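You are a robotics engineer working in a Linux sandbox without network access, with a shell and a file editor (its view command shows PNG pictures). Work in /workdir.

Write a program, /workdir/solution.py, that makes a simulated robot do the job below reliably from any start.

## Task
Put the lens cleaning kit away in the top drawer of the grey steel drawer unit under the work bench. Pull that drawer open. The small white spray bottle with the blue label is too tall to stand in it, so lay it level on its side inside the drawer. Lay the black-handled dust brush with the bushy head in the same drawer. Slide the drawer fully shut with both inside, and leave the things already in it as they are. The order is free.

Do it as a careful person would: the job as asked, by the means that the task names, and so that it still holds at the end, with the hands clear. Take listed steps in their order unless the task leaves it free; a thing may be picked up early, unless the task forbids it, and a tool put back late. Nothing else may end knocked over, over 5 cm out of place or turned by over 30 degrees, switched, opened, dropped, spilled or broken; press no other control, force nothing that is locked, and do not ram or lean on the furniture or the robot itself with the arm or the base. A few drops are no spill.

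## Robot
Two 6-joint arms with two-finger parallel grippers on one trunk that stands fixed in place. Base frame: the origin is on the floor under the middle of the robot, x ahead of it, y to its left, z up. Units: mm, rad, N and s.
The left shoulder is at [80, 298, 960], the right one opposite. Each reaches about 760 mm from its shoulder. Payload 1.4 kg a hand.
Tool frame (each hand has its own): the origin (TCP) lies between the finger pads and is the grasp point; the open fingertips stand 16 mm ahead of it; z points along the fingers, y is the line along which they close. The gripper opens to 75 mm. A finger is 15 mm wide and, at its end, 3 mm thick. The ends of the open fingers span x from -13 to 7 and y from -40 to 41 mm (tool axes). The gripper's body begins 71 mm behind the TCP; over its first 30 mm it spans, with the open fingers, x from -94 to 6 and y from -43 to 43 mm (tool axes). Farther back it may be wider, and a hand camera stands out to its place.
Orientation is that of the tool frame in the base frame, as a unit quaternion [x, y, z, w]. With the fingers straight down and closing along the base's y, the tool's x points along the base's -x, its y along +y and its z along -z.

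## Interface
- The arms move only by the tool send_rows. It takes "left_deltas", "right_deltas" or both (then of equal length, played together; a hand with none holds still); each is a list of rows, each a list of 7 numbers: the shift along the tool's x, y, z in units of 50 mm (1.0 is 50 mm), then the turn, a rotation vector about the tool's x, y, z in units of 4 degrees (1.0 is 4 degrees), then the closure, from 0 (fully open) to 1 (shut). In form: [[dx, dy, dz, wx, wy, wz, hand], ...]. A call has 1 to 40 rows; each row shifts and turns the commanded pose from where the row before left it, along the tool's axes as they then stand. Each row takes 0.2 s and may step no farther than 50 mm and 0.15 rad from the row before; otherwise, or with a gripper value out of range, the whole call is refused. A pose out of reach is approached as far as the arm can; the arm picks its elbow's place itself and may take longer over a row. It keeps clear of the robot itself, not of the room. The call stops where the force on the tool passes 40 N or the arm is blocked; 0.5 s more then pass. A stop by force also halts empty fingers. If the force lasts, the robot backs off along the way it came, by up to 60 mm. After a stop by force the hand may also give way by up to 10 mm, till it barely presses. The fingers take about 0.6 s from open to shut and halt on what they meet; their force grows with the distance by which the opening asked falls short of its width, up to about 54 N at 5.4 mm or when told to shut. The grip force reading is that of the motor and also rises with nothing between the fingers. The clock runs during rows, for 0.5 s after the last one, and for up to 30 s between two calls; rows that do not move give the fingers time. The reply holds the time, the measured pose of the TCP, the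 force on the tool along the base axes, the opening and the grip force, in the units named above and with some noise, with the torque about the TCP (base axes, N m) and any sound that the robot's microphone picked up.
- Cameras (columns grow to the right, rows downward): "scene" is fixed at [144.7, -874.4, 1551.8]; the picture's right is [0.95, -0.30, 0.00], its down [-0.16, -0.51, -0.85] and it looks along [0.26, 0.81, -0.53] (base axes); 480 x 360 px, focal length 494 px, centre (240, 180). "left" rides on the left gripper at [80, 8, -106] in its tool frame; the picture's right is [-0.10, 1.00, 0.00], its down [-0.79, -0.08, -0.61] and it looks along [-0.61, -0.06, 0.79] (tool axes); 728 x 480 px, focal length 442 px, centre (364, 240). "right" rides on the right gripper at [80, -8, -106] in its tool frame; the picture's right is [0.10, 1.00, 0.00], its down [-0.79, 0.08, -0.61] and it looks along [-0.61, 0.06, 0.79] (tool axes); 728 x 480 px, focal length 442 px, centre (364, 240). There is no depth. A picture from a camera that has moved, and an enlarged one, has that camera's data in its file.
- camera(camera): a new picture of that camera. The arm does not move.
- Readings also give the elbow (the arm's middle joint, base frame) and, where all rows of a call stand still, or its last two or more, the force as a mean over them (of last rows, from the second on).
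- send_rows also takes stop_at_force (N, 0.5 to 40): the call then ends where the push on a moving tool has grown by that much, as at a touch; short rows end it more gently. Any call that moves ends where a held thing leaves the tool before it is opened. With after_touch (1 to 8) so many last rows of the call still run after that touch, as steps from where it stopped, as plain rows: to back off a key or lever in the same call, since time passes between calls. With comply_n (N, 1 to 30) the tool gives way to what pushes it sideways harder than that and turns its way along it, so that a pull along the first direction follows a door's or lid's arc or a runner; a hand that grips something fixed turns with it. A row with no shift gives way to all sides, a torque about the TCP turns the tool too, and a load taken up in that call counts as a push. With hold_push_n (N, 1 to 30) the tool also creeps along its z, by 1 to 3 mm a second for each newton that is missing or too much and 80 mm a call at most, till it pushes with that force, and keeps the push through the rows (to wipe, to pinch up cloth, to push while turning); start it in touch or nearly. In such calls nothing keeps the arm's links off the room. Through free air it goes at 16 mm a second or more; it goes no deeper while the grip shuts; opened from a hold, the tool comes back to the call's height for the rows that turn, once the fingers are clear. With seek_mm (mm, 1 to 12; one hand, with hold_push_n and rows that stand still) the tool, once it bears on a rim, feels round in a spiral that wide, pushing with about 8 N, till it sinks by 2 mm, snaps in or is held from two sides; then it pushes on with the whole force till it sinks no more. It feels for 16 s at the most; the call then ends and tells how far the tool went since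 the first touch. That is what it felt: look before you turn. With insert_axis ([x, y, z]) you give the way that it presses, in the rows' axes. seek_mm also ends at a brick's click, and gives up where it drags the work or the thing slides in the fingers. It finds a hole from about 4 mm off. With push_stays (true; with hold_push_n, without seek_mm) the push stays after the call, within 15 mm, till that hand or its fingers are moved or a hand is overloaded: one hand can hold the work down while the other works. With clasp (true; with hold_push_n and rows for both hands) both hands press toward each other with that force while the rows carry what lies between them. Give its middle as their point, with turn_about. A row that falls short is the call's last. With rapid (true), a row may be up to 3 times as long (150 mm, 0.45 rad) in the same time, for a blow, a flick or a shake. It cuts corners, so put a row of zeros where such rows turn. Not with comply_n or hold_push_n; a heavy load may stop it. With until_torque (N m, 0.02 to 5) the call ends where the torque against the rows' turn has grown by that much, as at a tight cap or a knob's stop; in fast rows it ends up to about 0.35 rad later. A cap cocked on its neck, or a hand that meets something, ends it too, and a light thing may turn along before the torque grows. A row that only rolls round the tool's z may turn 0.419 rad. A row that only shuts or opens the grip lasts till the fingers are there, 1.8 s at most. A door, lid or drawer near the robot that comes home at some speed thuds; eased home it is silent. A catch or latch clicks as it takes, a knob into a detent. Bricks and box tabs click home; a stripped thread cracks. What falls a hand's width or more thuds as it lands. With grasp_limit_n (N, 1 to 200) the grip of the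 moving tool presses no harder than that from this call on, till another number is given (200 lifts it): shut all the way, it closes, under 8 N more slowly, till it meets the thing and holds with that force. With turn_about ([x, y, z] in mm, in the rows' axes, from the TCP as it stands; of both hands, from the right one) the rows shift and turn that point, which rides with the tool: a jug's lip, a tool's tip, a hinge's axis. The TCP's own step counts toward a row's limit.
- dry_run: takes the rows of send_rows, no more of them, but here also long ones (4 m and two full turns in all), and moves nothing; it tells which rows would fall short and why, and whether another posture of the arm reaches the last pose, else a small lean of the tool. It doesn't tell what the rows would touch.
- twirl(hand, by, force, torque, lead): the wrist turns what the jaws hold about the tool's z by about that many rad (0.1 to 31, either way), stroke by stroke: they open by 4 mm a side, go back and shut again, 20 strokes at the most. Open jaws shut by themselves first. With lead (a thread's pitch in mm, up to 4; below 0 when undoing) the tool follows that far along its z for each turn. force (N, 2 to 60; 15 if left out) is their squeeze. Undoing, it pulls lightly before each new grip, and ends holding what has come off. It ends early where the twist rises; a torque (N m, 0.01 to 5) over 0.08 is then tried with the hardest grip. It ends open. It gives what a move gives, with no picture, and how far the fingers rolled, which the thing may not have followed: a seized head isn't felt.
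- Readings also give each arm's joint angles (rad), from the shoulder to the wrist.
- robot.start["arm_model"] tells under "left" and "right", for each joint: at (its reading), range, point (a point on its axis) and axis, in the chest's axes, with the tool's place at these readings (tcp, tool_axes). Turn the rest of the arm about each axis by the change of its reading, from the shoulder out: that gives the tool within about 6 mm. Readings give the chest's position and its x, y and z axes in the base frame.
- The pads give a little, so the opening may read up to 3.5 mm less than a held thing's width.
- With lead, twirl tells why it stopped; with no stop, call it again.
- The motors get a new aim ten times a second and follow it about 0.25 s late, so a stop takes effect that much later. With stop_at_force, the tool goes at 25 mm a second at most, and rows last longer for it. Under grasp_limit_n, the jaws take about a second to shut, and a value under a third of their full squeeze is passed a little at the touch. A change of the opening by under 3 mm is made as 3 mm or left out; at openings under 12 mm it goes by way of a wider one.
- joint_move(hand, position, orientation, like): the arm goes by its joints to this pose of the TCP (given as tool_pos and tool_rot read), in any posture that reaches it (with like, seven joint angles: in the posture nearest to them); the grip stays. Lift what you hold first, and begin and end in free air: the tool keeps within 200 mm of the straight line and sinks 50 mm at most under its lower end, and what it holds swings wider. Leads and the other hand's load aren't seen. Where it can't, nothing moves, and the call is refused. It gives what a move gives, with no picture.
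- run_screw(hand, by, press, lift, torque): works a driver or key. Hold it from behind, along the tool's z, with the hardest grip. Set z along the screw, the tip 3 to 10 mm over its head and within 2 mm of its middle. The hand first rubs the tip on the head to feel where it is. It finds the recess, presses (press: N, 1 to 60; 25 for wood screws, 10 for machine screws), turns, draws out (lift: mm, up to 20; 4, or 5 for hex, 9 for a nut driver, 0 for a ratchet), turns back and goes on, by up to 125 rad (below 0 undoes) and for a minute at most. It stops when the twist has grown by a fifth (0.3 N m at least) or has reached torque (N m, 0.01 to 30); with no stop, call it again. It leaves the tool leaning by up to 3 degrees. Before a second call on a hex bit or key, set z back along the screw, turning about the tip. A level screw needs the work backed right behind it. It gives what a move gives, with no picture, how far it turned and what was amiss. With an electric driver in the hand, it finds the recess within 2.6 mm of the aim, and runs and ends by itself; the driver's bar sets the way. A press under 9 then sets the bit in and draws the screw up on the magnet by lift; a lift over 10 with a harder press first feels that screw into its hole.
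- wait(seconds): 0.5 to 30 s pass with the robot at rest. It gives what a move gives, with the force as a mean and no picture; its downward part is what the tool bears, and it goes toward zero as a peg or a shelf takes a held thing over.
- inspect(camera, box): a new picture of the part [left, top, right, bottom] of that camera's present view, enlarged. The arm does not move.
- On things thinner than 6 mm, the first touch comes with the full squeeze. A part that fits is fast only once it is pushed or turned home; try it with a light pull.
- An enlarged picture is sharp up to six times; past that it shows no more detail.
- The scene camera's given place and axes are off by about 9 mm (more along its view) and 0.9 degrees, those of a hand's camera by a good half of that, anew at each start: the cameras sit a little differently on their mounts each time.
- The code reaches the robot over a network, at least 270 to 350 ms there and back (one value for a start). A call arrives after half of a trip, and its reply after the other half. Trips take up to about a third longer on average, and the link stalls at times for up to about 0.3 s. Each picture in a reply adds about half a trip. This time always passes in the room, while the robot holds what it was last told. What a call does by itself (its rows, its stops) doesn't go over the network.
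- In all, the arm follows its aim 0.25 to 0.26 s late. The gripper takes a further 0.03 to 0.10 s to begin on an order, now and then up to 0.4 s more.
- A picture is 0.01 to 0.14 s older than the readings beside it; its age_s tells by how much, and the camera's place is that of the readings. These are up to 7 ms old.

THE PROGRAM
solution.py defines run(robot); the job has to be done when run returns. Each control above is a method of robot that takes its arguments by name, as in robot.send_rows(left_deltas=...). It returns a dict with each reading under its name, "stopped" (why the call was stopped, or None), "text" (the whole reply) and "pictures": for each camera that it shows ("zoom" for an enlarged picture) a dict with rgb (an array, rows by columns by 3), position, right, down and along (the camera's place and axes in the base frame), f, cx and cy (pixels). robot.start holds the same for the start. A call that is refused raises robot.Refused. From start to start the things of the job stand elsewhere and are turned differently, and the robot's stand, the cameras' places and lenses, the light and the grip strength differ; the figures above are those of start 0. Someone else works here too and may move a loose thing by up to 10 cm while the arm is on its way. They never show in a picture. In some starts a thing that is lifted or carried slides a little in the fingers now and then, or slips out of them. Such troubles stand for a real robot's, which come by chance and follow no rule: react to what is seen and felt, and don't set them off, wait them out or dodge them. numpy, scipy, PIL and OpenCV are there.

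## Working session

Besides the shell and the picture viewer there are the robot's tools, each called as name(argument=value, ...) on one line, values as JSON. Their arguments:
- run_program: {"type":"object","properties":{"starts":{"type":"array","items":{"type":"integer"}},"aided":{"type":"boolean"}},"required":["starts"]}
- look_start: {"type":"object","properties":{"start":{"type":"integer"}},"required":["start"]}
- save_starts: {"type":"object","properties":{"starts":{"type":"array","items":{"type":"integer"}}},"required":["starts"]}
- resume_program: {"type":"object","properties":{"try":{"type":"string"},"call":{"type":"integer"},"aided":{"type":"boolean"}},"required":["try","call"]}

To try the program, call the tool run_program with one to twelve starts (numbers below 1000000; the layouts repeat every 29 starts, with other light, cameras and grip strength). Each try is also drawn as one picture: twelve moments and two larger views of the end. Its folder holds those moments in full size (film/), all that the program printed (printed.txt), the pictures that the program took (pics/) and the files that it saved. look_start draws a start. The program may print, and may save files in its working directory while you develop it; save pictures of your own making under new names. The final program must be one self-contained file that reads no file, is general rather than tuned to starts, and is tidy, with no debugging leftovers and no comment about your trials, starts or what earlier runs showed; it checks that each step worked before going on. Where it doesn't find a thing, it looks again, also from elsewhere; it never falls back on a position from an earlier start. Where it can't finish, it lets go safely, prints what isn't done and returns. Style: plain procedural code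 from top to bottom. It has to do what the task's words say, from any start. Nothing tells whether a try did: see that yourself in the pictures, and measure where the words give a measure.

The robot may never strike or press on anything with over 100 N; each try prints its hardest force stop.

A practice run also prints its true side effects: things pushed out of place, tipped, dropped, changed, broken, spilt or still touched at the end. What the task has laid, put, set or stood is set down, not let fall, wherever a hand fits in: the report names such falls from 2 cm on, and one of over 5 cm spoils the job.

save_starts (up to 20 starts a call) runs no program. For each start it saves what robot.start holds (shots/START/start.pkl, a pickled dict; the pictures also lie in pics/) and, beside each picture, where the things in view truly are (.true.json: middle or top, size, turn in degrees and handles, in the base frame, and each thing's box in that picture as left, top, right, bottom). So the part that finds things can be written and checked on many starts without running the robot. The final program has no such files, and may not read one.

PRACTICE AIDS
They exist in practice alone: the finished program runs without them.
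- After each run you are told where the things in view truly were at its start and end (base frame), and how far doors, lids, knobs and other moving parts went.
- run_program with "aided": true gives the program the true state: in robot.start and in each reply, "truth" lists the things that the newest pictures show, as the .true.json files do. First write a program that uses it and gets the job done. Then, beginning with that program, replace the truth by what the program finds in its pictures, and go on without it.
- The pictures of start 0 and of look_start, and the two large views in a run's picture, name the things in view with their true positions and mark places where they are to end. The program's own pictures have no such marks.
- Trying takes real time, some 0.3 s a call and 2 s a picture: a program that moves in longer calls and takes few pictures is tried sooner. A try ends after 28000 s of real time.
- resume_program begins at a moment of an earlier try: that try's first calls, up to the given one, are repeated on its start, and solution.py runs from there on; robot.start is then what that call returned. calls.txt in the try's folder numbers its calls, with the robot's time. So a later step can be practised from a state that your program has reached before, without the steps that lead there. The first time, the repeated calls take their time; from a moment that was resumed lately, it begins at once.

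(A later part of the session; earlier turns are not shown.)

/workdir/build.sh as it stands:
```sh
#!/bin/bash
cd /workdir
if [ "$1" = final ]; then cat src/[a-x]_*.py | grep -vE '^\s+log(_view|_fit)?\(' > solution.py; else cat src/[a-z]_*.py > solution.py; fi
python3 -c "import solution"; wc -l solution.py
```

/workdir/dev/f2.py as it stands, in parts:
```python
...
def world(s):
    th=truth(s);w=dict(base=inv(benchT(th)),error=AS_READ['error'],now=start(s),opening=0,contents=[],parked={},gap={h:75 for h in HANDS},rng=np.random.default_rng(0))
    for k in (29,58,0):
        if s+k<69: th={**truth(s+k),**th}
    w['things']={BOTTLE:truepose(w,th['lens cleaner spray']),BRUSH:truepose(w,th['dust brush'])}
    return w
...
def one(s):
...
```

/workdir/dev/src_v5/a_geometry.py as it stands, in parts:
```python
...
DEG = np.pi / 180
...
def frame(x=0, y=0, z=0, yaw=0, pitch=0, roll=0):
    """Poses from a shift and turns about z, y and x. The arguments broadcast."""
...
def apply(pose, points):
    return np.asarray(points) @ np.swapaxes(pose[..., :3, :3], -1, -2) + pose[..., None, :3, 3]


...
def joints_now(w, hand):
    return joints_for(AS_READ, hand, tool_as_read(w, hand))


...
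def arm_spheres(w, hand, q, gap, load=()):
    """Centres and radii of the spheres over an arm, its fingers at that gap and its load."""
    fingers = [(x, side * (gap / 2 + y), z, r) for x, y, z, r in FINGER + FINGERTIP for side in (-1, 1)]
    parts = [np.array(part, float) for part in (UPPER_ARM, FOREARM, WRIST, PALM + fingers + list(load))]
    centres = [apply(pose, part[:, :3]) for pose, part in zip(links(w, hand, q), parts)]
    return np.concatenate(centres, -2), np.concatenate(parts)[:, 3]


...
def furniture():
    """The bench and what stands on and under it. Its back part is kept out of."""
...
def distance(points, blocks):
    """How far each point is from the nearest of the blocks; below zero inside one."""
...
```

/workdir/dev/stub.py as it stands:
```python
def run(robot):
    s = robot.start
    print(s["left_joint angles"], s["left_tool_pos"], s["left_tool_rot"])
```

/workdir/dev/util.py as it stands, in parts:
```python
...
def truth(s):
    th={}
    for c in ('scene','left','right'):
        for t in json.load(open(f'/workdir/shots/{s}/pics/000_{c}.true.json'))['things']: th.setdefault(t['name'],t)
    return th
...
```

```bash
cd /workdir && cat dev/sheet.py; ls runs/021_start1006 runs/021_start1006/pics | head -80; sed -n 1,200p runs/021_start1006/calls.txt | cut -c1-150 | sed -n 60,190p
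```

```text
import glob,sys,cv2,json,numpy as np
# last picture that looks down into the drawer before it is shut
ims=[]
for d in sorted(glob.glob(f'/workdir/runs/{sys.argv[1]}_*')):
    P=sorted(glob.glob(d+'/pics/*.png'));k=len(P)-1
    im=cv2.imread(P[-2]);im=cv2.resize(im,(546,360));cv2.putText(im,d.split('start')[1],(5,25),0,0.9,(0,0,255),2);ims.append(im)
while len(ims)%4: ims.append(ims[0]*0)
cv2.imwrite('/workdir/dev/a.png',np.vstack([np.hstack(ims[i:i+4]) for i in range(0,len(ims),4)]))
runs/021_start1006:
calls.txt
film
film.png
pics
printed.txt
solution.py

runs/021_start1006/pics:
000_left.json
000_left.png
000_right.json
000_right.png
000_scene.json
000_scene.png
004_left.json
004_left.png
010_left.json
010_left.png
013_left.json
013_left.png
019_left.json
019_left.png
025_right.json
025_right.png
030_right.json
030_right.png
034_right.json
034_right.png
038_right.json
038_right.png
066_left.json
066_left.png
070_left.json
070_left.png
074_left.json
074_left.png
085_left.json
085_left.png
088_right.json
088_right.png
092_left.json
092_left.png
095_right.json
095_right.png
101_left.json
101_left.png
106_left.json
106_left.png
153_left.json
153_left.png
158_left.json
158_left.png
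162_left.json
162_left.png
214_left.json
214_left.png
254_right.json
254_right.png
60 161.4 s send_rows
61 162.7 s send_rows
62 164.1 s joint_move
63 172.9 s send_rows
64 174.2 s send_rows
65 174.5 s camera
66 176.5 s joint_move
67 180.9 s send_rows
68 181.2 s camera
69 184.6 s joint_move
70 187.4 s send_rows
71 187.7 s camera
72 190.1 s joint_move
73 192.9 s send_rows
74 193.3 s camera
75 196.3 s joint_move
76 202.4 s send_rows
77 203.5 s joint_move
78 206.4 s send_rows
79 206.7 s camera
80 208.6 s joint_move
81 212.2 s send_rows
82 213.3 s send_rows
83 213.6 s camera
84 215.2 s send_rows
85 216.4 s send_rows
86 217.4 s send_rows
87 218.7 s send_rows
88 219.9 s send_rows
89 221.1 s send_rows
90 222.3 s send_rows
91 225.6 s send_rows
92 226.6 s joint_move
93 227.8 s send_rows
94 229.5 s send_rows
95 230.5 s joint_move
96 239.6 s send_rows
97 243.2 s send_rows
98 244.2 s send_rows
99 245.4 s send_rows
100 246.7 s send_rows
101 247.9 s send_rows
102 249.1 s send_rows
103 250.4 s send_rows
104 251.4 s send_rows
105 252.5 s send_rows
106 253.5 s send_rows
107 254.7 s send_rows
108 255.9 s send_rows
109 257.1 s send_rows
110 258.4 s send_rows
111 259.6 s send_rows
112 260.8 s send_rows
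113 262.0 s send_rows
114 263.3 s send_rows
115 264.3 s joint_move
116 265.9 s send_rows
117 267.4 s send_rows
118 268.9 s send_rows
119 270.3 s send_rows
120 271.7 s send_rows
121 273.1 s send_rows
122 274.7 s send_rows
123 276.0 s joint_move
124 278.0 s send_rows
125 278.3 s camera
126 281.9 s joint_move
127 290.8 s send_rows
128 295.2 s send_rows
129 295.6 s camera
130 298.0 s joint_move
131 300.6 s send_rows
132 301.7 s send_rows
133 302.0 s camera
134 303.8 s send_rows
135 304.8 s send_rows
136 306.0 s send_rows
137 307.0 s send_rows
138 308.0 s send_rows
139 309.1 s send_rows
140 310.1 s send_rows
141 311.3 s send_rows
142 312.6 s send_rows
143 313.8 s send_rows
144 315.0 s send_rows
145 316.3 s send_rows
146 317.5 s send_rows
147 319.5 s send_rows
148 321.4 s send_rows
149 322.4 s joint_move
150 323.6 s send_rows
151 325.2 s send_rows
152 326.3 s joint_move
153 335.4 s send_rows
154 338.4 s send_rows
155 339.5 s send_rows
156 340.7 s send_rows
157 342.0 s send_rows
158 343.2 s send_rows
159 344.4 s send_rows
160 345.6 s send_rows
161 346.9 s send_rows
162 347.9 s send_rows
163 348.9 s send_rows
164 350.2 s send_rows
165 351.4 s send_rows
166 352.6 s send_rows
167 353.9 s send_rows
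168 355.1 s send_rows
169 356.4 s send_rows
170 357.6 s send_rows
171 358.6 s joint_move
172 360.2 s send_rows
173 361.6 s send_rows
174 363.1 s send_rows
175 364.5 s send_rows
176 365.9 s send_rows
177 367.3 s send_rows
178 369.1 s send_rows
179 370.6 s joint_move
180 374.9 s send_rows
181 375.2 s camera
182 378.0 s joint_move
183 386.4 s send_rows
184 387.4 s joint_move
185 394.5 s send_rows
186 395.5 s send_rows
187 396.5 s send_rows
188 397.8 s send_rows
189 398.9 s send_rows
190 400.2 s send_rows
```

```bash
cd /workdir && cat > dev/sheet2.py <<'E'
import glob,sys,cv2,numpy as np
ims=[]
for s in sys.argv[2:]:
    d=glob.glob(f'/workdir/runs/{sys.argv[1]}_start{s}')[0]
    P=sorted(glob.glob(d+'/pics/*.png'))
    for k in (-5,-4,-3):
        im=cv2.resize(cv2.imread(P[k]),(546,360));cv2.putText(im,f"{s} {k}",(5,25),0,0.9,(0,0,255),2);ims.append(im)
cv2.imwrite('/workdir/dev/a.png',np.vstack([np.hstack(ims[i:i+3]) for i in range(0,len(ims),3)]))
E
python3 dev/sheet2.py 021 1003 1004 1008; cp dev/stub.py solution.py
```

```text
(no output)
```

View /workdir/dev/a.png

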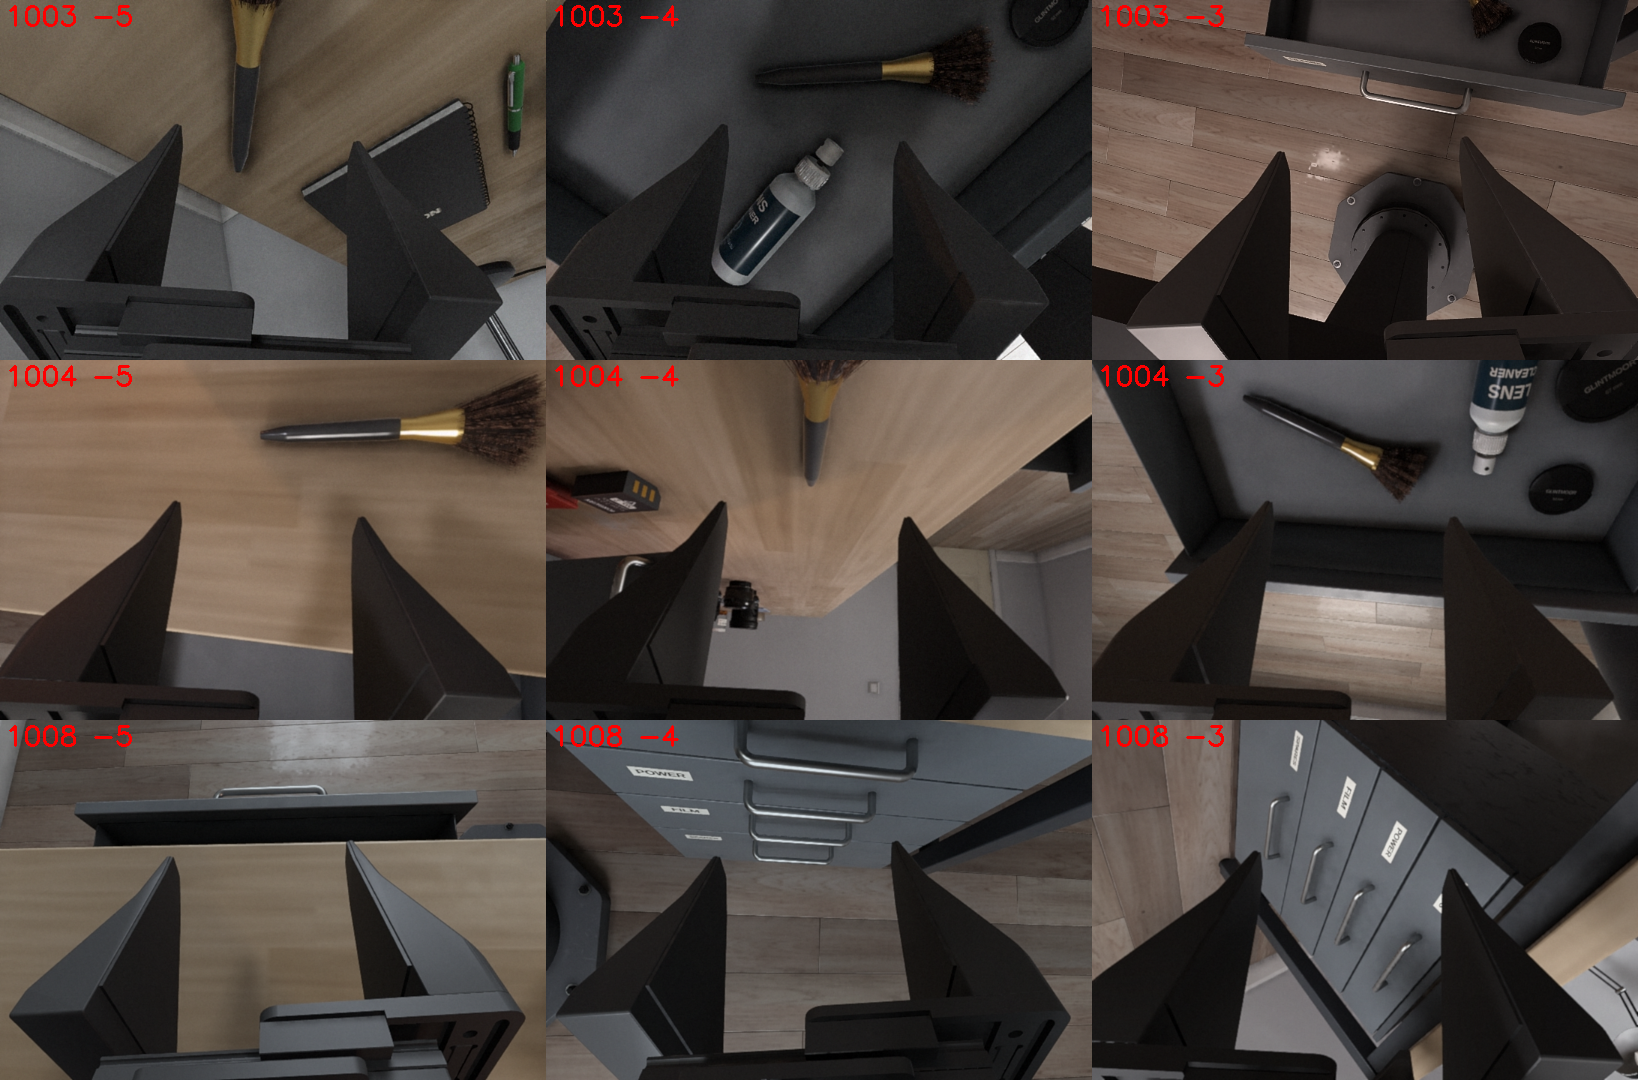

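resume_program(try="021_start1006", call=125)

```text
start 1006: the program ran to its end; ended at 279 s after 0 calls; force stops 0; side effects: none; picture: runs/023_start1006/film.png
truly, at the start (base frame, mm): top drawer middle [688.0, 202.0, 560.0], slid to 0.0 (shut 0.0, open 380.0); lens cleaner spray middle [614.0, 196.0, 801.0], turned 110.0 degrees; dust brush middle [621.0, 53.0, 756.0], turned -115.0 degrees; ultra-wide lens middle [241.0, 620.0, 771.0], turned -63.0 degrees; wide-angle lens front cap middle [134.0, 707.0, 841.0], turned -18.0 degrees; right cupboard door middle [617.0, 515.0, 990.0], turned to 118.0 degrees (shut 0.0, open 128.0); cupboard wing latch middle [598.0, 377.0, 1172.0], turned to 90.0 degrees (shut 0.0, open 90.0); macro lens aperture ring middle [581.0, 863.0, 1004.0], turned to 0.0 degrees (shut 0.0, open 60.0); macro lens middle [581.0, 863.0, 1030.0], turned -38.0 degrees; lens cleaner pump head middle [614.0, 196.0, 875.0], slid to -0.0 (shut 0.0, open 5.0); macro lens focus ring middle [581.0, 863.0, 1066.0], turned to 0.0 degrees (shut 0.0, open 120.0); camera battery middle [666.0, 319.0, 750.0], turned -18.0 degrees; macro lens front cap middle [581.0, 863.0, 1073.0], turned -38.0 degrees
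truly, at the end (base frame, mm): top drawer middle [495.0, -44.0, 560.0], slid to 312.5 (shut 0.0, open 380.0); lens cleaner spray middle [482.0, -21.0, 563.0], turned -62.0 degrees; drawers drawer4 top [509.0, -26.0, 544.0], turned -38.0 degrees; dust brush middle [621.0, 53.0, 756.0], turned -115.0 degrees; lens cleaner pump head middle [417.0, -57.0, 563.0], slid to -0.0 (shut 0.0, open 5.0); medium spare cap middle [614.0, -135.0, 548.0], turned 2.0 degrees; small spare cap middle [552.0, -213.0, 548.0], turned -38.0 degrees; large spare cap middle [676.0, -56.0, 548.0], turned 42.0 degrees; second drawer middle [688.0, 201.0, 453.0], slid to 0.0 (shut 0.0, open 380.0); camera battery middle [666.0, 319.0, 750.0], turned -18.0 degrees; small lens hood middle [785.0, 237.0, 757.0], turned -28.0 degrees; pen middle [852.0, 203.0, 745.0], turned 46.0 degrees
truly, parts that move: top drawer slides from 0 (shut) to 380 (open) mm: 0 at the start, 0 to 312.5 on the way, 312.5 at the end; right cupboard door turns from 0 (shut) to 128 (open) degrees: 118 at the start, 118 to 118.5 on the way, 118.5 at the end; cupboard wing latch turns from 0 (shut) to 90 (open) degrees: 90 at the start, 90 to 90 on the way, 90 at the end; macro lens aperture ring turns from 0 (shut) to 60 (open) degrees: 0 at the start, 0 to 0 on the way, 0 at the end; lens cleaner pump head slides from 0 (shut) to 5 (open) mm: -0 at the start, -0 to -0 on the way, -0 at the end; macro lens focus ring turns from 0 (shut) to 120 (open) degrees: 0 at the start, 0 to 0 on the way, 0 at the end; red card case lid turns from 0 (shut) to 125 (open) degrees: -0 at the start, -0 to -0 on the way, -0 at the end; camera battery door turns from 0 (shut) to 120 (open) degrees: 0 at the start, 0 to 0 on the way, 0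 at the end
[0.846, 1.183, 0.0, 1.363, 0.407, 1.909, -1.604] [459.8, -5.6, 678.5] [0.918, 0.347, 0.19, 0.024]
```

resume_program(try="021_start1006", call=83)

```text
start 1006: the program ran to its end; ended at 214 s after 0 calls; force stops 0; side effects: none; picture: runs/024_start1006/film.png
truly, at the start (base frame, mm): top drawer middle [688.0, 202.0, 560.0], slid to 0.0 (shut 0.0, open 380.0); lens cleaner spray middle [614.0, 196.0, 801.0], turned 110.0 degrees; dust brush middle [621.0, 53.0, 756.0], turned -115.0 degrees; ultra-wide lens middle [241.0, 620.0, 771.0], turned -63.0 degrees; wide-angle lens front cap middle [134.0, 707.0, 841.0], turned -18.0 degrees; right cupboard door middle [617.0, 515.0, 990.0], turned to 118.0 degrees (shut 0.0, open 128.0); cupboard wing latch middle [598.0, 377.0, 1172.0], turned to 90.0 degrees (shut 0.0, open 90.0); macro lens aperture ring middle [581.0, 863.0, 1004.0], turned to 0.0 degrees (shut 0.0, open 60.0); macro lens middle [581.0, 863.0, 1030.0], turned -38.0 degrees; lens cleaner pump head middle [614.0, 196.0, 875.0], slid to -0.0 (shut 0.0, open 5.0); macro lens focus ring middle [581.0, 863.0, 1066.0], turned to 0.0 degrees (shut 0.0, open 120.0); camera battery middle [666.0, 319.0, 750.0], turned -18.0 degrees; macro lens front cap middle [581.0, 863.0, 1073.0], turned -38.0 degrees
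truly, at the end (base frame, mm): top drawer middle [495.0, -44.0, 560.0], slid to 312.5 (shut 0.0, open 380.0); lens cleaner spray middle [614.0, 196.0, 801.0], turned 110.0 degrees; drawers drawer4 top [509.0, -26.0, 544.0], turned -38.0 degrees; dust brush middle [621.0, 53.0, 756.0], turned -115.0 degrees; lens cleaner pump head middle [614.0, 196.0, 875.0], slid to -0.0 (shut 0.0, open 5.0); camera battery middle [666.0, 319.0, 750.0], turned -18.0 degrees; red card case lid middle [724.0, 385.0, 754.0], turned to -0.0 degrees (shut 0.0, open 125.0); small lens hood middle [785.0, 237.0, 757.0], turned -28.0 degrees; red card case middle [725.0, 385.0, 746.0], turned -28.0 degrees; camera lens cap middle [809.0, 342.0, 772.0], turned -38.0 degrees; pen middle [852.0, 203.0, 745.0], turned 46.0 degrees; right cupboard door middle [617.0, 515.0, 990.0], turned to 118.0 degrees (shut 0.0, open 128.0); compact camera middle [837.0, 374.0, 775.0], turned -38.0 degrees; camera battery door middle [901.0, 342.0, 777.0], turned to 0.0 degrees (shut 0.0, open 120.0); cupboard wing latch middle [598.0, 377.0, 1172.0], turned to 90.0 degrees (shut 0.0, open 90.0); second drawer middle [688.0, 201.0, 453.0], slid to 0.0 (shut 0.0, open 380.0)
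truly, parts that move: top drawer slides from 0 (shut) to 380 (open) mm: 0 at the start, 0 to 312.5 on the way, 312.5 at the end; right cupboard door turns from 0 (shut) to 128 (open) degrees: 118 at the start, 118 to 118 on the way, 118 at the end; cupboard wing latch turns from 0 (shut) to 90 (open) degrees: 90 at the start, 90 to 90 on the way, 90 at the end; macro lens aperture ring turns from 0 (shut) to 60 (open) degrees: 0 at the start, 0 to 0 on the way, 0 at the end; lens cleaner pump head slides from 0 (shut) to 5 (open) mm: -0 at the start, -0 to -0 on the way, -0 at the end; macro lens focus ring turns from 0 (shut) to 120 (open) degrees: 0 at the start, 0 to 0 on the way, 0 at the end; red card case lid turns from 0 (shut) to 125 (open) degrees: -0 at the start, -0 to -0 on the way, -0 at the end; camera battery door turns from 0 (shut) to 120 (open) degrees: 0 at the start, 0 to 0 on the way, 0 at the end
[-0.089, 0.625, 0.0, 1.831, -0.127, 0.827, -0.412] [566.6, 244.8, 850.0] [0.279, 0.822, -0.232, 0.44]
```

```bash
cd /workdir && sed -i 's/for k in (-5,-4,-3)/for k in (-8,-7,-6)/' dev/sheet2.py && python3 dev/sheet2.py 021 1008
```

```text
(no output)
```

View /workdir/dev/a.png

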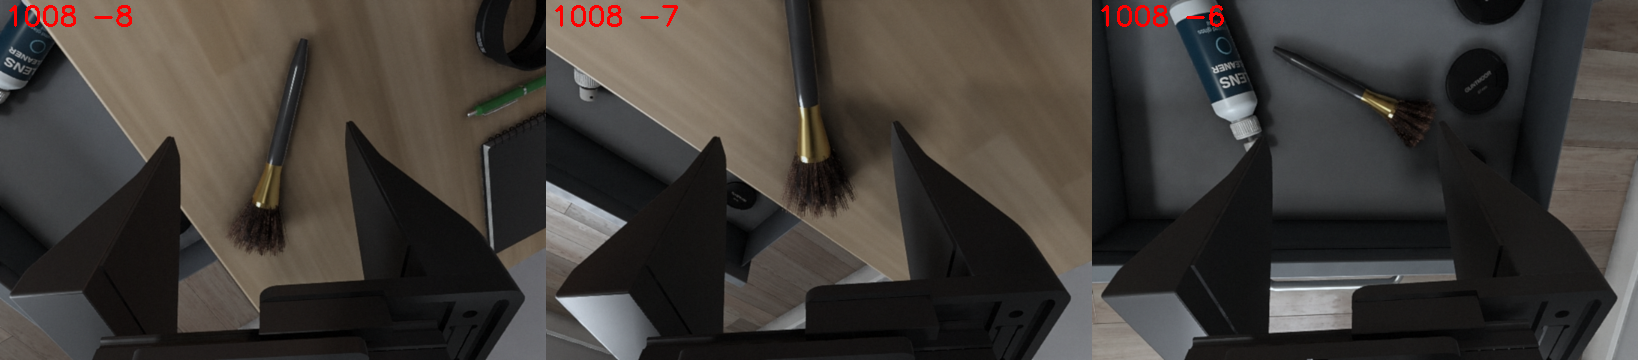

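resume_program(try="021_start1006", call=95)

```text
start 1006: the program ran to its end; ended at 231 s after 0 calls; force stops 0; side effects: spray is still touched; picture: runs/025_start1006/film.png
truly, at the start (base frame, mm): top drawer middle [688.0, 202.0, 560.0], slid to 0.0 (shut 0.0, open 380.0); lens cleaner spray middle [614.0, 196.0, 801.0], turned 110.0 degrees; dust brush middle [621.0, 53.0, 756.0], turned -115.0 degrees; ultra-wide lens middle [241.0, 620.0, 771.0], turned -63.0 degrees; wide-angle lens front cap middle [134.0, 707.0, 841.0], turned -18.0 degrees; right cupboard door middle [617.0, 515.0, 990.0], turned to 118.0 degrees (shut 0.0, open 128.0); cupboard wing latch middle [598.0, 377.0, 1172.0], turned to 90.0 degrees (shut 0.0, open 90.0); macro lens aperture ring middle [581.0, 863.0, 1004.0], turned to 0.0 degrees (shut 0.0, open 60.0); macro lens middle [581.0, 863.0, 1030.0], turned -38.0 degrees; lens cleaner pump head middle [614.0, 196.0, 875.0], slid to -0.0 (shut 0.0, open 5.0); macro lens focus ring middle [581.0, 863.0, 1066.0], turned to 0.0 degrees (shut 0.0, open 120.0); camera battery middle [666.0, 319.0, 750.0], turned -18.0 degrees; macro lens front cap middle [581.0, 863.0, 1073.0], turned -38.0 degrees
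truly, at the end (base frame, mm): top drawer middle [495.0, -44.0, 560.0], slid to 312.5 (shut 0.0, open 380.0); lens cleaner spray middle [611.0, 201.0, 830.0], turned 111.0 degrees; drawers drawer4 top [509.0, -26.0, 544.0], turned -38.0 degrees; dust brush middle [621.0, 53.0, 756.0], turned -115.0 degrees; lens cleaner pump head middle [614.0, 201.0, 904.0], slid to -0.0 (shut 0.0, open 5.0); camera battery middle [666.0, 319.0, 750.0], turned -18.0 degrees; small lens hood middle [785.0, 237.0, 757.0], turned -28.0 degrees; red card case lid middle [724.0, 385.0, 754.0], turned to -0.0 degrees (shut 0.0, open 125.0); red card case middle [725.0, 385.0, 746.0], turned -28.0 degrees; camera lens cap middle [809.0, 342.0, 772.0], turned -38.0 degrees; pen middle [852.0, 203.0, 745.0], turned 46.0 degrees; compact camera middle [837.0, 374.0, 775.0], turned -38.0 degrees; camera battery door middle [901.0, 342.0, 777.0], turned to 0.0 degrees (shut 0.0, open 120.0); right cupboard door middle [618.0, 515.0, 990.0], turned to 118.5 degrees (shut 0.0, open 128.0); gear log book middle [965.0, 165.0, 746.0], turned -42.0 degrees; cupboard wing latch middle [601.0, 376.0, 1172.0], turned to 90.0 degrees (shut 0.0, open 90.0)
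truly, parts that move: top drawer slides from 0 (shut) to 380 (open) mm: 0 at the start, 0 to 312.5 on the way, 312.5 at the end; right cupboard door turns from 0 (shut) to 128 (open) degrees: 118 at the start, 118 to 118.5 on the way, 118.5 at the end; cupboard wing latch turns from 0 (shut) to 90 (open) degrees: 90 at the start, 90 to 90 on the way, 90 at the end; macro lens aperture ring turns from 0 (shut) to 60 (open) degrees: 0 at the start, 0 to 0 on the way, 0 at the end; lens cleaner pump head slides from 0 (shut) to 5 (open) mm: -0 at the start, -0 to -0 on the way, -0 at the end; macro lens focus ring turns from 0 (shut) to 120 (open) degrees: 0 at the start, 0 to 0 on the way, 0 at the end; red card case lid turns from 0 (shut) to 125 (open) degrees: -0 at the start, -0 to -0 on the way, -0 at the end; camera battery door turns from 0 (shut) to 120 (open) degrees: 0 at the start, 0 to 0 on the way, 0 at the end
[0.014, 0.777, 0.0, 1.602, -0.08, 0.916, -0.328] [609.1, 202.4, 839.1] [0.277, 0.829, -0.229, 0.429]
```

```bash
cd /workdir && ./build.sh && cat dev/f2.py && cat src/z_dev.py && cat dev/cl.py && ls runs/025_start1006/film
```

```text
1702 solution.py
import sys,time,types;from util import *
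for f in('a_geometry','b_edges','c_bench','c_things','d_motion','e_looking','f_steps'): exec(open(f'/workdir/src/{f}.py').read())
FIT=[]
def log_fit(w,name,pose,clear,share): FIT.append((pose,clear,share))
def log(*a): pass
def log_view(*a): pass
def truepose(w,t):
    c=apply(w['base'],[t['centre']])[0];yaw=t['yaw']*DEG+np.arctan2(w['base'][1,0],w['base'][0,0])
    if 'spray' in t['name']: return frame(c[0],c[1],BENCH_TOP+BOTTLE_FOOT,0,-np.pi/2)
    return frame(c[0],c[1],BENCH_TOP+10,yaw)
def world(s):
    th=truth(s);w=dict(base=inv(benchT(th)),error=AS_READ['error'],now=start(s),opening=0,contents=[],parked={},gap={h:75 for h in HANDS},rng=np.random.default_rng(0))
    for k in (29,58,0):
        if s+k<69: th={**truth(s+k),**th}
    w['things']={BOTTLE:truepose(w,th['lens cleaner spray']),BRUSH:truepose(w,th['dust brush'])}
    return w
def strokes(w,goal):
    out=''
    for _ in range(3):
        if abs(w['opening']-goal)<25: break
        try: hand,hold,way=plan_stroke(w,goal)
        except Trouble: out+='X';break
        w['opening']+=way[0][0,3]-way[-1][0,3];out+=f"{hand[0]}{hold[1]}>{w['opening']:.0f} "
    return out
def one(s):
    w=world(s);t0=time.time();out=f'{s} '+strokes(w,320);o=w['opening']
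    c=floor_points(w);tk=(np.min([norm(c[...,:2]-(u-o,-150),axis=-1) for u in(115,215,315)],0)<35).astype(np.uint8)
    w['floor']=CELL*cv2.distanceTransform(np.pad(1-tk[1:-1,1:-1],1),cv2.DIST_L2,5)
    for name in(BOTTLE,BRUSH):
        t1=time.time();room,hand,grip=plan_transfer(w,name)
        if hand is None: out+=' | NONE';continue
        a,tool=best_take(w,hand,name,grip);b,berth=best_berth(w,hand,name,grip)
        out+=f' | {hand[0]} {a:.0f} {b:.0f} +{grip[0,3]:.0f} gz {np.degrees(np.arcsin(grip[0,2])):.0f} gx{grip[0,0]:.0f} lean {np.degrees(np.arcsin(tool[2,1])):.0f} mis {np.degrees(np.arcsin(tool[:3,1]@w["things"][name][:3,0])):.0f} berth {berth[:2,3]} {np.degrees(np.arctan2(berth[1,0],berth[0,0])):.0f}'
        w['things'][name]=berth
    return out+' | '+strokes(w,0)+f' {time.time()-t0:.0f}s'
if __name__=='__main__':
    from multiprocessing import Pool
    for x in Pool(2).map(one,eval(sys.argv[1])): print(x)


import pickle, re, traceback
np.set_printoptions(precision=1, suppress=True, linewidth=200)
KEPT = []
LOGFILE = None


def note(*words):
    print(*words, file=LOGFILE)


def log(w, tag, hand, *more):
    r = w["now"]
    force = w["base"][:3, :3] @ r[hand + "_wrist_force"]
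    extra = [l for l in r.get("text", "").split("\n") if re.search("sound|heard|stopped|short|click|thud|left the", l)]
    note(f"{r['time_s']:.0f}s", tag, hand, *[round(float(m), 1) if isinstance(m, float) else m for m in more],
          "F", force, "w", r[hand + "_grip_width"], *extra)
    LOGFILE.flush()
    if tag == "found":
        for t in w["robot"].start.get("truth", []):
            if t["name"] == "top drawer":
                h = apply(w["base"], [t["handles"][0], t["centre"]])
                note("    stand error", h[0, :2], round(np.degrees(np.arctan2(*(h[1] - h[0])[1::-1])), 1), "error",
                      *[np.r_[w["error"][n][:6] / DEG, w["error"][n][6:9]] for n in HANDS])


def log_view(w, view, reply):
    view["truth"] = reply.get("truth", [])
    keep = {k: w[k] for k in ("base", "error", "mount", "drawn_mount", "opening")}
    keep["disturbed"] = set(w["disturbed"])
    picture = dict(reply["pictures"][view["name"]])
    picture["rgb"] = cv2.imencode(".png", picture["rgb"])[1]
    KEPT.append(dict(keep, name=view["name"], picture=picture, truth=view["truth"], things=dict(w["things"]), held=dict(w["held"]), caller=[f.name for f in traceback.extract_stack()[-5:-2]],
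                     now={k: v for k, v in w["now"].items() if k != "pictures"}))
    note("      view", len(KEPT) - 1, view["name"], *[f'{t["name"][:6]} {apply(w["base"], [t["centre"]])[0]} {t.get("now", t.get("tilt"))}'
         for t in view["truth"] if t["name"] in ("lens cleaner spray", "dust brush", "top drawer") and "centre" in t])


def log_fit(w, name, pose, clear, share):
    note("      fit", name, pose[:3, 3], "stands" if stands(pose) else "lies", round(clear, 2), round(share, 2))


plain_run, plain_world, WORLD, CALLS = run, new_world, [], []


def new_world(robot):
    WORLD.append(plain_world(robot))
    return WORLD[-1]


class Spy:
    def __init__(self, robot):
        self.robot = robot

    def __getattr__(self, name):
        return getattr(self.robot, name)

    def send_rows(self, **arguments):
        reply = self.robot.send_rows(**arguments)
        CALLS.append((arguments, {k: v for k, v in reply.items() if k != "pictures"}))
        return reply


def run(robot):
    global LOGFILE
    LOGFILE = open("log.txt", "w")
    CALLS.append(({}, {k: v for k, v in robot.start.items() if k != "pictures"}))
    try:
        plain_run(Spy(robot))
    except Exception:
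        traceback.print_exc(file=__import__("sys").stdout)
    pickle.dump(KEPT, open("views.pkl", "wb"))
    pickle.dump(CALLS, open("calls.pkl", "wb"))
    pickle.dump({k: v for k, v in WORLD[-1].items() if k not in ("robot", "views", "lens")}, open("world.pkl", "wb"))
    LOGFILE.close()
from f2 import *
import re
run=sys.argv[1];t0,t1=float(sys.argv[2]),float(sys.argv[3])
C=pickle.load(open(glob.glob(f'/workdir/runs/{run}*/calls.pkl')[0],'rb'));w=pickle.load(open(glob.glob(f'/workdir/runs/{run}*/world.pkl')[0],'rb'))
for i,(a,r) in enumerate(C):
    if not t0<=r['time_s']<=t1 or not a: continue
    h='left' if 'left_deltas' in a else 'right';w['now']=r;T=tool_pose(w,h)
    ex=[l[:150] for l in r['text'].split('\n') if re.search('sound|heard|stopped|short|click|thud|left the',l)]
    print(i,f"{r['time_s']:.1f}",h[0],len(a[h+'_deltas']),'cl%.2f'%a[h+'_deltas'][-1][6],T[:3,3],'z',T[:3,2]*10,'y',T[:3,1]*10,'F',w['base'][:3,:3]@r[h+'_wrist_force'],'w',r[h+'_grip_width'],'q',joints_now(w,h)*10,*ex)
00_213s.png
01_213s.png
02_213s.png
03_226s.png
04_226s.png
05_226s.png
06_226s.png
07_226s.png
08_226s.png
09_231s.png
10_231s.png
11_231s.png
```

View /workdir/runs/025_start1006/film.png

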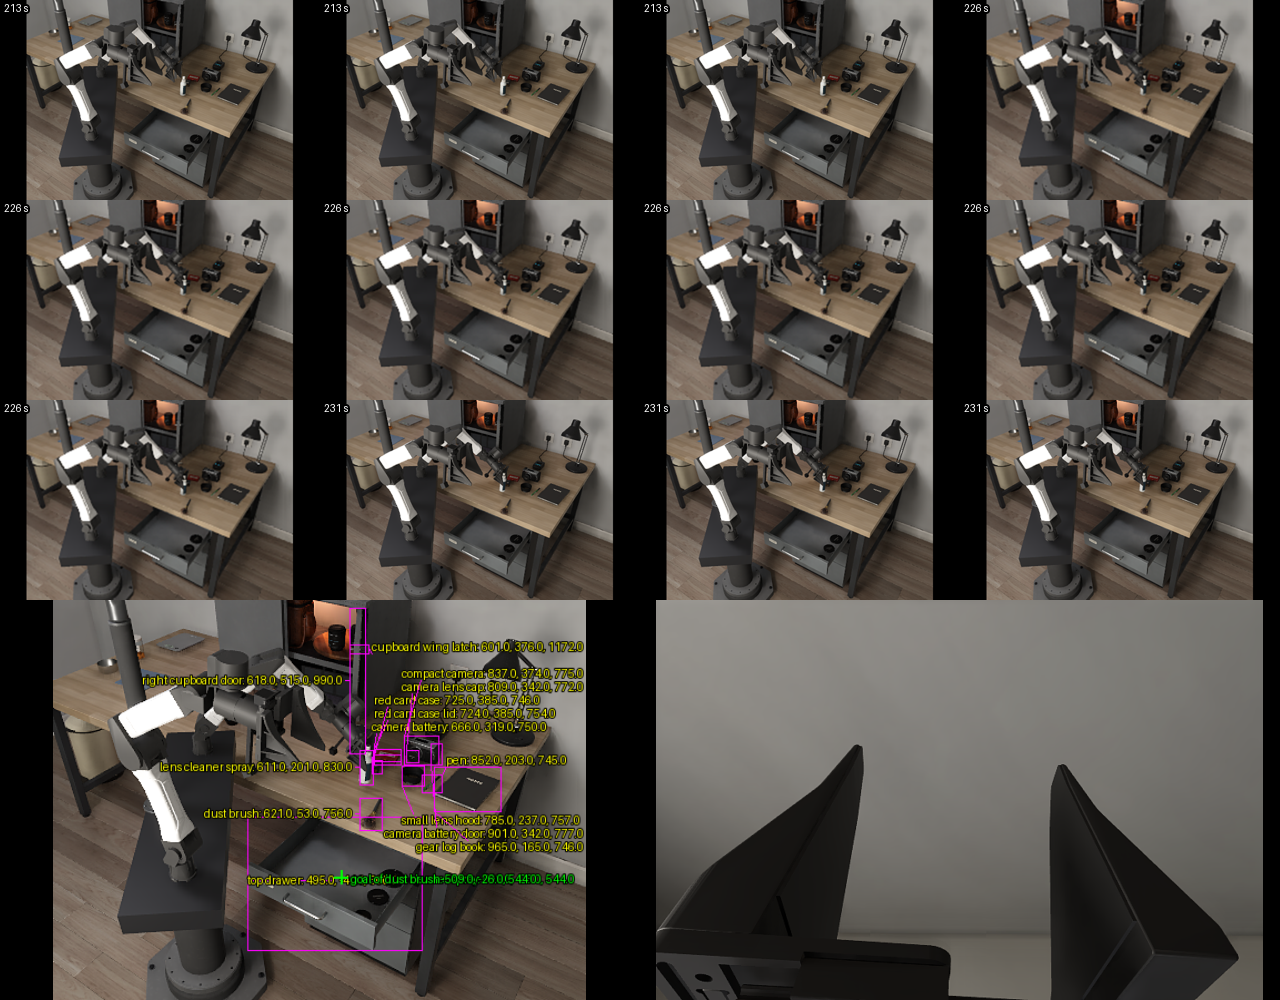

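```bash
cd /workdir/dev && export OMP_NUM_THREADS=1 && cat > dr.py <<'E'
from f2 import *
np.set_printoptions(precision=1,suppress=True,linewidth=200)
w=world(1006%29)
th=truth(1006%29)
print({k:(v['centre']) for k,v in th.items() if k in('top drawer','right cupboard door','lens cleaner spray')})
print(apply(w['base'],[[617,515,990],[598,377,1172],[614,196,801],[621,53,756]]))
for k in th:
    if 'door' in k or 'latch' in k: print(th[k])
F=furniture()
for pos,rot in (([566.6, 244.8, 850.0],[0.279, 0.822, -0.232, 0.44]),([609.1, 202.4, 839.1],[0.277, 0.829, -0.229, 0.429]),([609.1, 202.4, 809.1],[0.277, 0.829, -0.229, 0.429])):
    w['now']=dict(w['now'],left_tool_pos=pos,left_tool_rot=rot)
    q=joints_now(w,'left');c,r=arm_spheres(w,'left',q,40)
    for b in (9,10):
        d=distance(c,[F[b]])-r;i=np.argsort(d)[:4];print(b,i,d[i],apply(inv(frame(563,335,yaw=208*DEG)),c[i[:1]]))
print(one(20))
E
python3 dr.py; cat armgeo.py | head -60
```

```text
{'top drawer': [688.0, 202.0, 560.0], 'lens cleaner spray': [614.0, 196.0, 801.0], 'right cupboard door': [617.0, 515.0, 990.0]}
[[ 414.7  249.   990. ]
 [ 294.4  178.8 1172. ]
 [ 161.9   54.5  801. ]
 [  53.7  -39.2  756. ]]
{'name': 'right cupboard door', 'centre': [617.0, 515.0, 990.0], 'handles': [[627.0, 369.0, 842.0]], 'moves': 'turns', 'axis': [0.0, 0.0, 1.0], 'pivot': [642.0, 684.0, 780.0], 'now': 118.0, 'shut_open': [0.0, 128.0], 'box': [307, 0, 349, 132]}
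9 [ 9 11 13 15] [13.  30.  32.4 37.8] [[ 359.4  -56.4 1007.9]]
10 [11 13 27 29] [44.8 49.5 50.8 54.6] [[382.9 -31.3 899.6]]
9 [ 9  8 17 11] [27.8 40.  51.5 61.9] [[ 398.8   -4.7 1001. ]]
10 [11 17  8 13] [71.8 74.9 75.3 78.8] [[417.8  19.  890.1]]
9 [ 9  8 17 11] [27.8 40.  51.5 61.9] [[398.8  -4.7 971. ]]
10 [ 8 17  9 11] [60.8 65.  66.5 71.8] [[404.1 -37.5 933.6]]
20 r10>320  | l 14 14 +0 gz -32 gx-1 lean -0 mis 0 berth [-101.   30.] 158 | l 22 14 +-1 gz 12 gx-1 lean 21 mis 0 berth [-121.  110.] 0 | r10>0  3s
import pickle,numpy as np
from scipy.spatial.transform import Rotation as Ro
np.set_printoptions(precision=2,suppress=True,linewidth=200)
for s in (0,1,3,22):
  st=pickle.load(open(f'shots/{s}/start.pkl','rb'))
  for h in ('left','right'):
    m=st['arm_model'][h]
    P=np.array(m['point']);A=np.array(m['axis']);q=np.array(m['at']);tcp=np.array(m['tcp']);Ax=np.array(m['tool_axes'])
    tgt=np.array([0,0,0,np.pi/2,0,np.pi/2,0])
    for j in (0,1,3,4,5,6):
        R=Ro.from_rotvec(A[j]/np.linalg.norm(A[j])*(tgt[j]-q[j])).as_matrix();p=P[j].copy()
        P[j:]=(P[j:]-p)@R.T+p;A[j:]=A[j:]@R.T;tcp=R@(tcp-p)+p;Ax=Ax@R.T
    print(s,h,P[[0,1,3,4,5,6]].ravel(),tcp);
    if s==0: print(A,Ax)
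for s in range(29):
  st=pickle.load(open(f'shots/{s}/start.pkl','rb'))
  out=[]
  for h in ('left','right'):
    R=Ro.from_quat(st[h+'_tool_rot']).as_matrix();p=st['pictures'][h]
    out+=[R.T@(p['position']-st[h+'_tool_pos']),R.T@p['along'],R.T@p['right']]
  if s<12: print(s,*out)
```

```bash
cd /workdir/dev && export OMP_NUM_THREADS=1 && cat ed.py; for f in f3 f4 f5 mv mv2; do echo "== $f"; cat $f.py; done; time python3 f2.py 'range(29)' > f2_v5.txt; cut -c1-200 f2_v5.txt
```

```text
def sub(f,*pairs):
    f='/workdir/src/'+f+'.py';s=open(f).read()
    for a,b in pairs:
        assert s.count(a)==1,(f,a,s.count(a))
        s=s.replace(a,b)
    open(f,'w').write(s)
def cut(f,a,b,new):
    f='/workdir/src/'+f+'.py';s=open(f).read();i=s.index(a);j=s.index(b,i) if b else len(s);open(f,'w').write(s[:i]+new+s[j:])
== f3
from f2 import *
w=world(1);print(w['things'][BRUSH],truth(1)['dust brush'])
g=aimed(0,0,0,0,0)@frame(z=-4)
for h in HANDS:
  for g in (aimed(0,0,0,0,0)@frame(z=-4),aimed(0,0,0,np.pi,0)@frame(z=-4)):
    T=(w['things'][BRUSH]@g)[None];q=joints_for(w,h,T);c,r=arm_spheres(w,h,q,50);print(h,np.round(q,2).tolist(),[round(float((distance(c,[b])-r).min())) for b in room_blocks(w,BRUSH)+trunk_blocks(w)])
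ds=np.arange(140,341,20)
for s in (1,4,5,6,11,17,22,25,26,14):
    w=world(s);print(s,w['base'][:2,3],round(np.degrees(np.arctan2(w['base'][1,0],w['base'][0,0]))))
    for h in HANDS:
        sg,v,psi,tau=grid([-1,1],[-40,0,40],np.arange(-60,61,10)*DEG,np.arange(-10,91,10)*DEG)
        A=[];B=[];C=[]
        for d in ds:
            S=room_at(w,h,frame(-d,v,595,pitch=np.pi/2-tau)@frame(yaw=psi,roll=sg*np.pi/2)@frame(pitch=np.pi/2),furniture()+drawer_blocks(d),30,tips=20);k=S.argmax()
            A.append(f'{S[k]:.0f}({tau[k]/DEG:.0f},{psi[k]/DEG:.0f})')
            y,hd,ti=grid(np.arange(-180,181,30),np.array([90,-90])*DEG,np.arange(-50,51,10)*DEG)
            S=room_at(w,h,aimed(41-d,y,632,hd,ti),furniture(),40);k=S.argmax();B.append(f'{S[k]:.0f}({y[k]},{ti[k]/DEG:.0f})')
        print('  ',h,' '.join(A));print('     rim',' '.join(B))
== f4
from f2 import *
for s in range(29):
    w=world(s);out=f'{s} '
    b=w['things'][BOTTLE];br=w['things'][BRUSH]
    for name in (BOTTLE,BRUSH):
        p=w['things'][name];out+=f"{p[:2,3].round()} d {[round(norm((p[:3,3]-shoulder(w,h)[:3,3])[:2])) for h in HANDS]} "
        if name==BOTTLE:
            for up in(0,14):
                r=[]
                for tau in (40,50,60,65,70):
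                    hd,sg=grid(np.arange(0,360,5)*DEG,(-1,1))
                    r.append(round(max(room_at(w,h,aimed(p[0,3],p[1,3],p[2,3]+up,hd,sg*tau*DEG),room_blocks(w,name)).max() for h in HANDS)))
                out+=str(r)
            out+=' | '
        else:
            r=[]
            for lean in(0,10,20,30,40):
                roll,hd,ti=grid(np.array([-lean,lean])*DEG,(0,np.pi),np.arange(-50,51,10)*DEG)
                S=np.array([room_at(w,h,frame(z=10)@p@frame(roll=roll)@aimed(0,0,0,hd,ti),room_blocks(w,name),30,tips=60) for h in HANDS]).max(0)
                k=(np.minimum(S,25)-abs(ti)).argmax();r.append(f'{S[k]:.0f}({abs(ti[k])/DEG:.0f})')
            out+=' '.join(r)
    print(out)
== f5
from f2 import *
def one(s):
    w=world(s);a=strokes(w,320);w=world(s);w['things']={};return f'{s} {a} || '+strokes(w,320)
from multiprocessing import Pool
for x in Pool(2).map(one,range(29)): print(x)
== mv
from f2 import *
def job(s):
    w=world(s);w['opening']=o=315 if s!=14 else 280;rng=np.random.default_rng(s)
    c=floor_points(w);tk=(np.min([norm(c[...,:2]-(u-o,-150),axis=-1) for u in(115,215,315)],0)<35).astype(np.uint8)
    w['floor']=CELL*cv2.distanceTransform(np.pad(1-tk[1:-1,1:-1],1),cv2.DIST_L2,5)
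    out=[]
    for name in (BOTTLE,BRUSH):
        p0=w['things'][name];r=''
        for a in np.arange(0,360,45)*DEG:
            p=frame(85*np.cos(a),85*np.sin(a))@p0
            if name==BRUSH: p=p@frame(yaw=rng.uniform(-.5,.5))
            if points_along(name,p)[:,0].min()<-10: r+='-';continue
            w['things'][name]=p;room,hand,grip=plan_transfer(w,name);r+='X' if hand is None else 'o' if room>0 else 'w'
        out.append(r);w['things'][name]=p0
        if name==BOTTLE: room,hand,grip=plan_transfer(w,name);w['things'][name]=best_berth(w,hand,name,grip)[1]
    return s,out
if __name__=='__main__':
    from multiprocessing import Pool
    R=Pool(2).map(job,range(29));print(*[f'{s}:{a}/{b}' for s,(a,b) in R])
    for i in (0,1): t=''.join(o[i] for s,o in R);print({c:t.count(c) for c in 'owX-'})
== mv2
from f2 import *
for s,ks in {1:[0],3:[1],4:[0],7:[0],11:[0],15:[0,1,2,3],18:[1,2],26:[0,1,7],28:[0,1,2,3]}.items():
    w=world(s);w['opening']=315;name=BOTTLE;p0=w['things'][name]
    for k in ks:
        a=k*45*DEG;p=frame(85*np.cos(a),85*np.sin(a))@p0;w['things'][name]=p
        out=f'{s}.{k} {p[:2,3].round()} '
        for hand in HANDS:
            out+=f' {hand[0]} {norm((shoulder(w,hand)-p)[:2,3]):.0f}'
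            for alongs in ((0,14),(50,)):
                al,h,t,r=grid(alongs,(0,np.pi),np.arange(-90,91,5)*DEG,np.arange(-180,180,5)*DEG)
                tools=p@frame(roll=r)@aimed(al,0,0,h,t)
                sc=room_at(w,hand,tools,room_blocks(w,name));b=sc.argmax();out+=f' [{sc.max():.0f} a{al[b]} h{h[b]:.0f} t{t[b]/DEG:.0f}]'
        print(out)
0 l10>320  | l 14 31 +0 gz -32 gx-1 lean 0 mis 0 berth [-161.   70.] -90 | l 28 16 +2 gz -24 gx1 lean 0 mis -0 berth [-81.  10.] 90 | l10>0  3s
1 r10>169 l22>320  | r 14 27 +0 gz -32 gx-1 lean 0 mis 0 berth [-181.  -10.] -67 | r 22 14 +0 gz -0 gx1 lean 21 mis -0 berth [-101.   10.] -67 | l22>151 l10>0  3s
2 r10>320  | l 14 27 +0 gz -20 gx-1 lean 0 mis 0 berth [-121.  110.] -135 | l 13 11 +-4 gz 45 gx-1 lean -21 mis 20 berth [-181.  -30.] -135 | r10>0  3s
3 l10>320  | l 14 31 +0 gz -20 gx-1 lean 0 mis 0 berth [-161.   10.] -90 | r 28 15 +2 gz -24 gx1 lean 0 mis -0 berth [-81.  10.] -90 | l10>0  3s
4 l10>169 l22>320  | l 14 29 +0 gz -32 gx-1 lean 0 mis 0 berth [-141.   90.] -112 | r 28 21 +-4 gz 36 gx-1 lean 0 mis 0 berth [-101.  -30.] 45 | l22>151 l10>0  3s
5 l10>188 l22>320  | l 14 31 +0 gz -20 gx-1 lean 0 mis 0 berth [-161.   70.] -90 | r -11 11 +-0 gz 0 gx-1 lean 42 mis -0 berth [-161.  -50.] -22 | l22>151 l10>0  3s
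6 l10>207 l22>320  | l 14 31 +0 gz -32 gx-1 lean 0 mis 0 berth [-161.   10.] 90 | r 27 13 +-4 gz 36 gx-1 lean 7 mis -0 berth [-81.  50.] 90 | l22>151 l10>0  3s
7 r10>320  | l 14 15 +0 gz -32 gx-1 lean 0 mis 0 berth [-101.   10.] 180 | l 27 8 +4 gz -36 gx1 lean 7 mis -0 berth [-181.   70.] 45 | r10>0  3s
8 r10>320  | l 14 24 +0 gz -32 gx-1 lean 0 mis 0 berth [-101.   90.] -112 | l -4 15 +-4 gz 45 gx-1 lean 35 mis 9 berth [-201.   10.] -90 | r10>0  3s
9 r10>320  | r 14 31 +0 gz -20 gx-1 lean -0 mis 0 berth [-161.  -10.] 90 | l 28 17 +2 gz -24 gx1 lean 0 mis -0 berth [-101.   30.] 90 | r10>0  3s
10 r10>320  | r 14 31 +0 gz -25 gx-1 lean -0 mis 0 berth [-161.  -10.] 90 | l 25 18 +-1 gz 12 gx-1 lean -14 mis -0 berth [-101.   50.] -90 | r10>0  3s
11 l10>207 l22>320  | l 14 31 +0 gz -32 gx-1 lean 0 mis 0 berth [-161.   30.] 90 | l 23 12 +4 gz -45 gx1 lean -21 mis -0 berth [-81. -30.] -135 | l22>151 l10>0  3s
12 l10>320  | l 14 31 +0 gz -20 gx-1 lean 0 mis 0 berth [-161.  -10.] 90 | r 29 15 +-2 gz 24 gx-1 lean 0 mis 0 berth [-81.  30.] 90 | l10>0  3s
13 l10>320  | l 14 31 +0 gz -20 gx-1 lean 0 mis 0 berth [-161.  -10.] 90 | r 29 17 +-2 gz 24 gx-1 lean 0 mis 0 berth [-101.   50.] 90 | l10>0  2s
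14 r10>282 l22>301  | r 14 30 +0 gz -25 gx-1 lean 0 mis 0 berth [-142.2   30. ] 90 | l 15 11 +-0 gz 0 gx-1 lean 21 mis 10 berth [-142.2  150. ] 0 | r10>0  3s
15 l10>320  | r 14 14 +14 gz -25 gx-1 lean 0 mis 0 berth [-101.  -50.] 158 | r 24 14 +0 gz -0 gx1 lean -14 mis -0 berth [-161.   30.] 158 | l10>0  3s
16 l10>320  | l 14 31 +0 gz -32 gx1 lean -0 mis -0 berth [-161.  -10.] 90 | l 28 19 +-0 gz 0 gx-1 lean 0 mis 0 berth [-101.   70.] -90 | l10>0  3s
17 r10>169 l22>320  | l 14 31 +0 gz -20 gx-1 lean 0 mis 0 berth [-161.   50.] -90 | r 23 15 +1 gz -12 gx1 lean 21 mis -0 berth [-81.  70.] -90 | l22>151 r10>0  3s
18 l10>320  | r 14 15 +0 gz -32 gx-1 lean 0 mis 0 berth [-101.  -70.] 180 | r 28 20 +4 gz -36 gx1 lean 0 mis -0 berth [-161.   50.] -112 | l10>0  2s
19 r10>320  | r 14 29 +0 gz -20 gx-1 lean -0 mis 0 berth [-141.   10.] 112 | l 7 8 +4 gz -45 gx1 lean 28 mis 10 berth [-81.  50.] 135 | r10>0  2s
20 r10>320  | l 14 14 +0 gz -32 gx-1 lean -0 mis 0 berth [-101.   30.] 158 | l 22 14 +-1 gz 12 gx-1 lean 21 mis 0 berth [-121.  110.] 0 | r10>0  3s
21 r10>320  | l 14 16 +0 gz -20 gx-1 lean 0 mis 0 berth [-121.  110.] -158 | l 22 17 +2 gz -24 gx1 lean 21 mis -0 berth [-161.  -10.] 45 | r10>0  3s
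22 l10>207 l22>320  | l 13 31 +0 gz -20 gx-1 lean -0 mis 0 berth [-161.   70.] -90 | l 29 21 +-0 gz 0 gx-1 lean 0 mis -0 berth [-101.   10.] -90 | l22>151 l10>0  3s
23 l10>320  | r 14 13 +0 gz -20 gx-1 lean 0 mis 0 berth [-101.  -50.] -135 | r 27 22 +4 gz -45 gx1 lean 0 mis -0 berth [-201.   10.] -90 | l10>0  3s
24 r10>320  | r 14 31 +0 gz -32 gx-1 lean -0 mis 0 berth [-161.  -10.] 90 | l 22 23 +0 gz -0 gx1 lean -21 mis -0 berth [-101.   90.] 90 | r10>0  3s
25 l10>169 l22>320  | l 14 31 +0 gz -20 gx-1 lean 0 mis 0 berth [-161.   50.] -90 | r 27 13 +2 gz -24 gx1 lean -7 mis -0 berth [-81.  90.] -90 | l22>151 l10>0  3s
26 r10>151 l22>320  | l 14 29 +0 gz -32 gx-1 lean -0 mis 0 berth [-141.   70.] -112 | r 22 17 +0 gz -0 gx1 lean 21 mis -0 berth [-161.  -50.] 180 | l22>151 r10>0  3s
27 l10>320  | r 14 27 +0 gz -20 gx-1 lean 0 mis 0 berth [-121.  -10.] -135 | r 29 29 +-0 gz 0 gx-1 lean 0 mis 0 berth [-181.   50.] 68 | l10>0  3s
28 l10>320  | r 14 14 +14 gz -25 gx-1 lean 0 mis 0 berth [-101.  -50.] -158 | r 28 17 +-4 gz 36 gx-1 lean 0 mis -0 berth [-161.   30.] 68 | l10>0  3s
real	0m44.675s
user	1m18.573s
sys	0m0.453s
```

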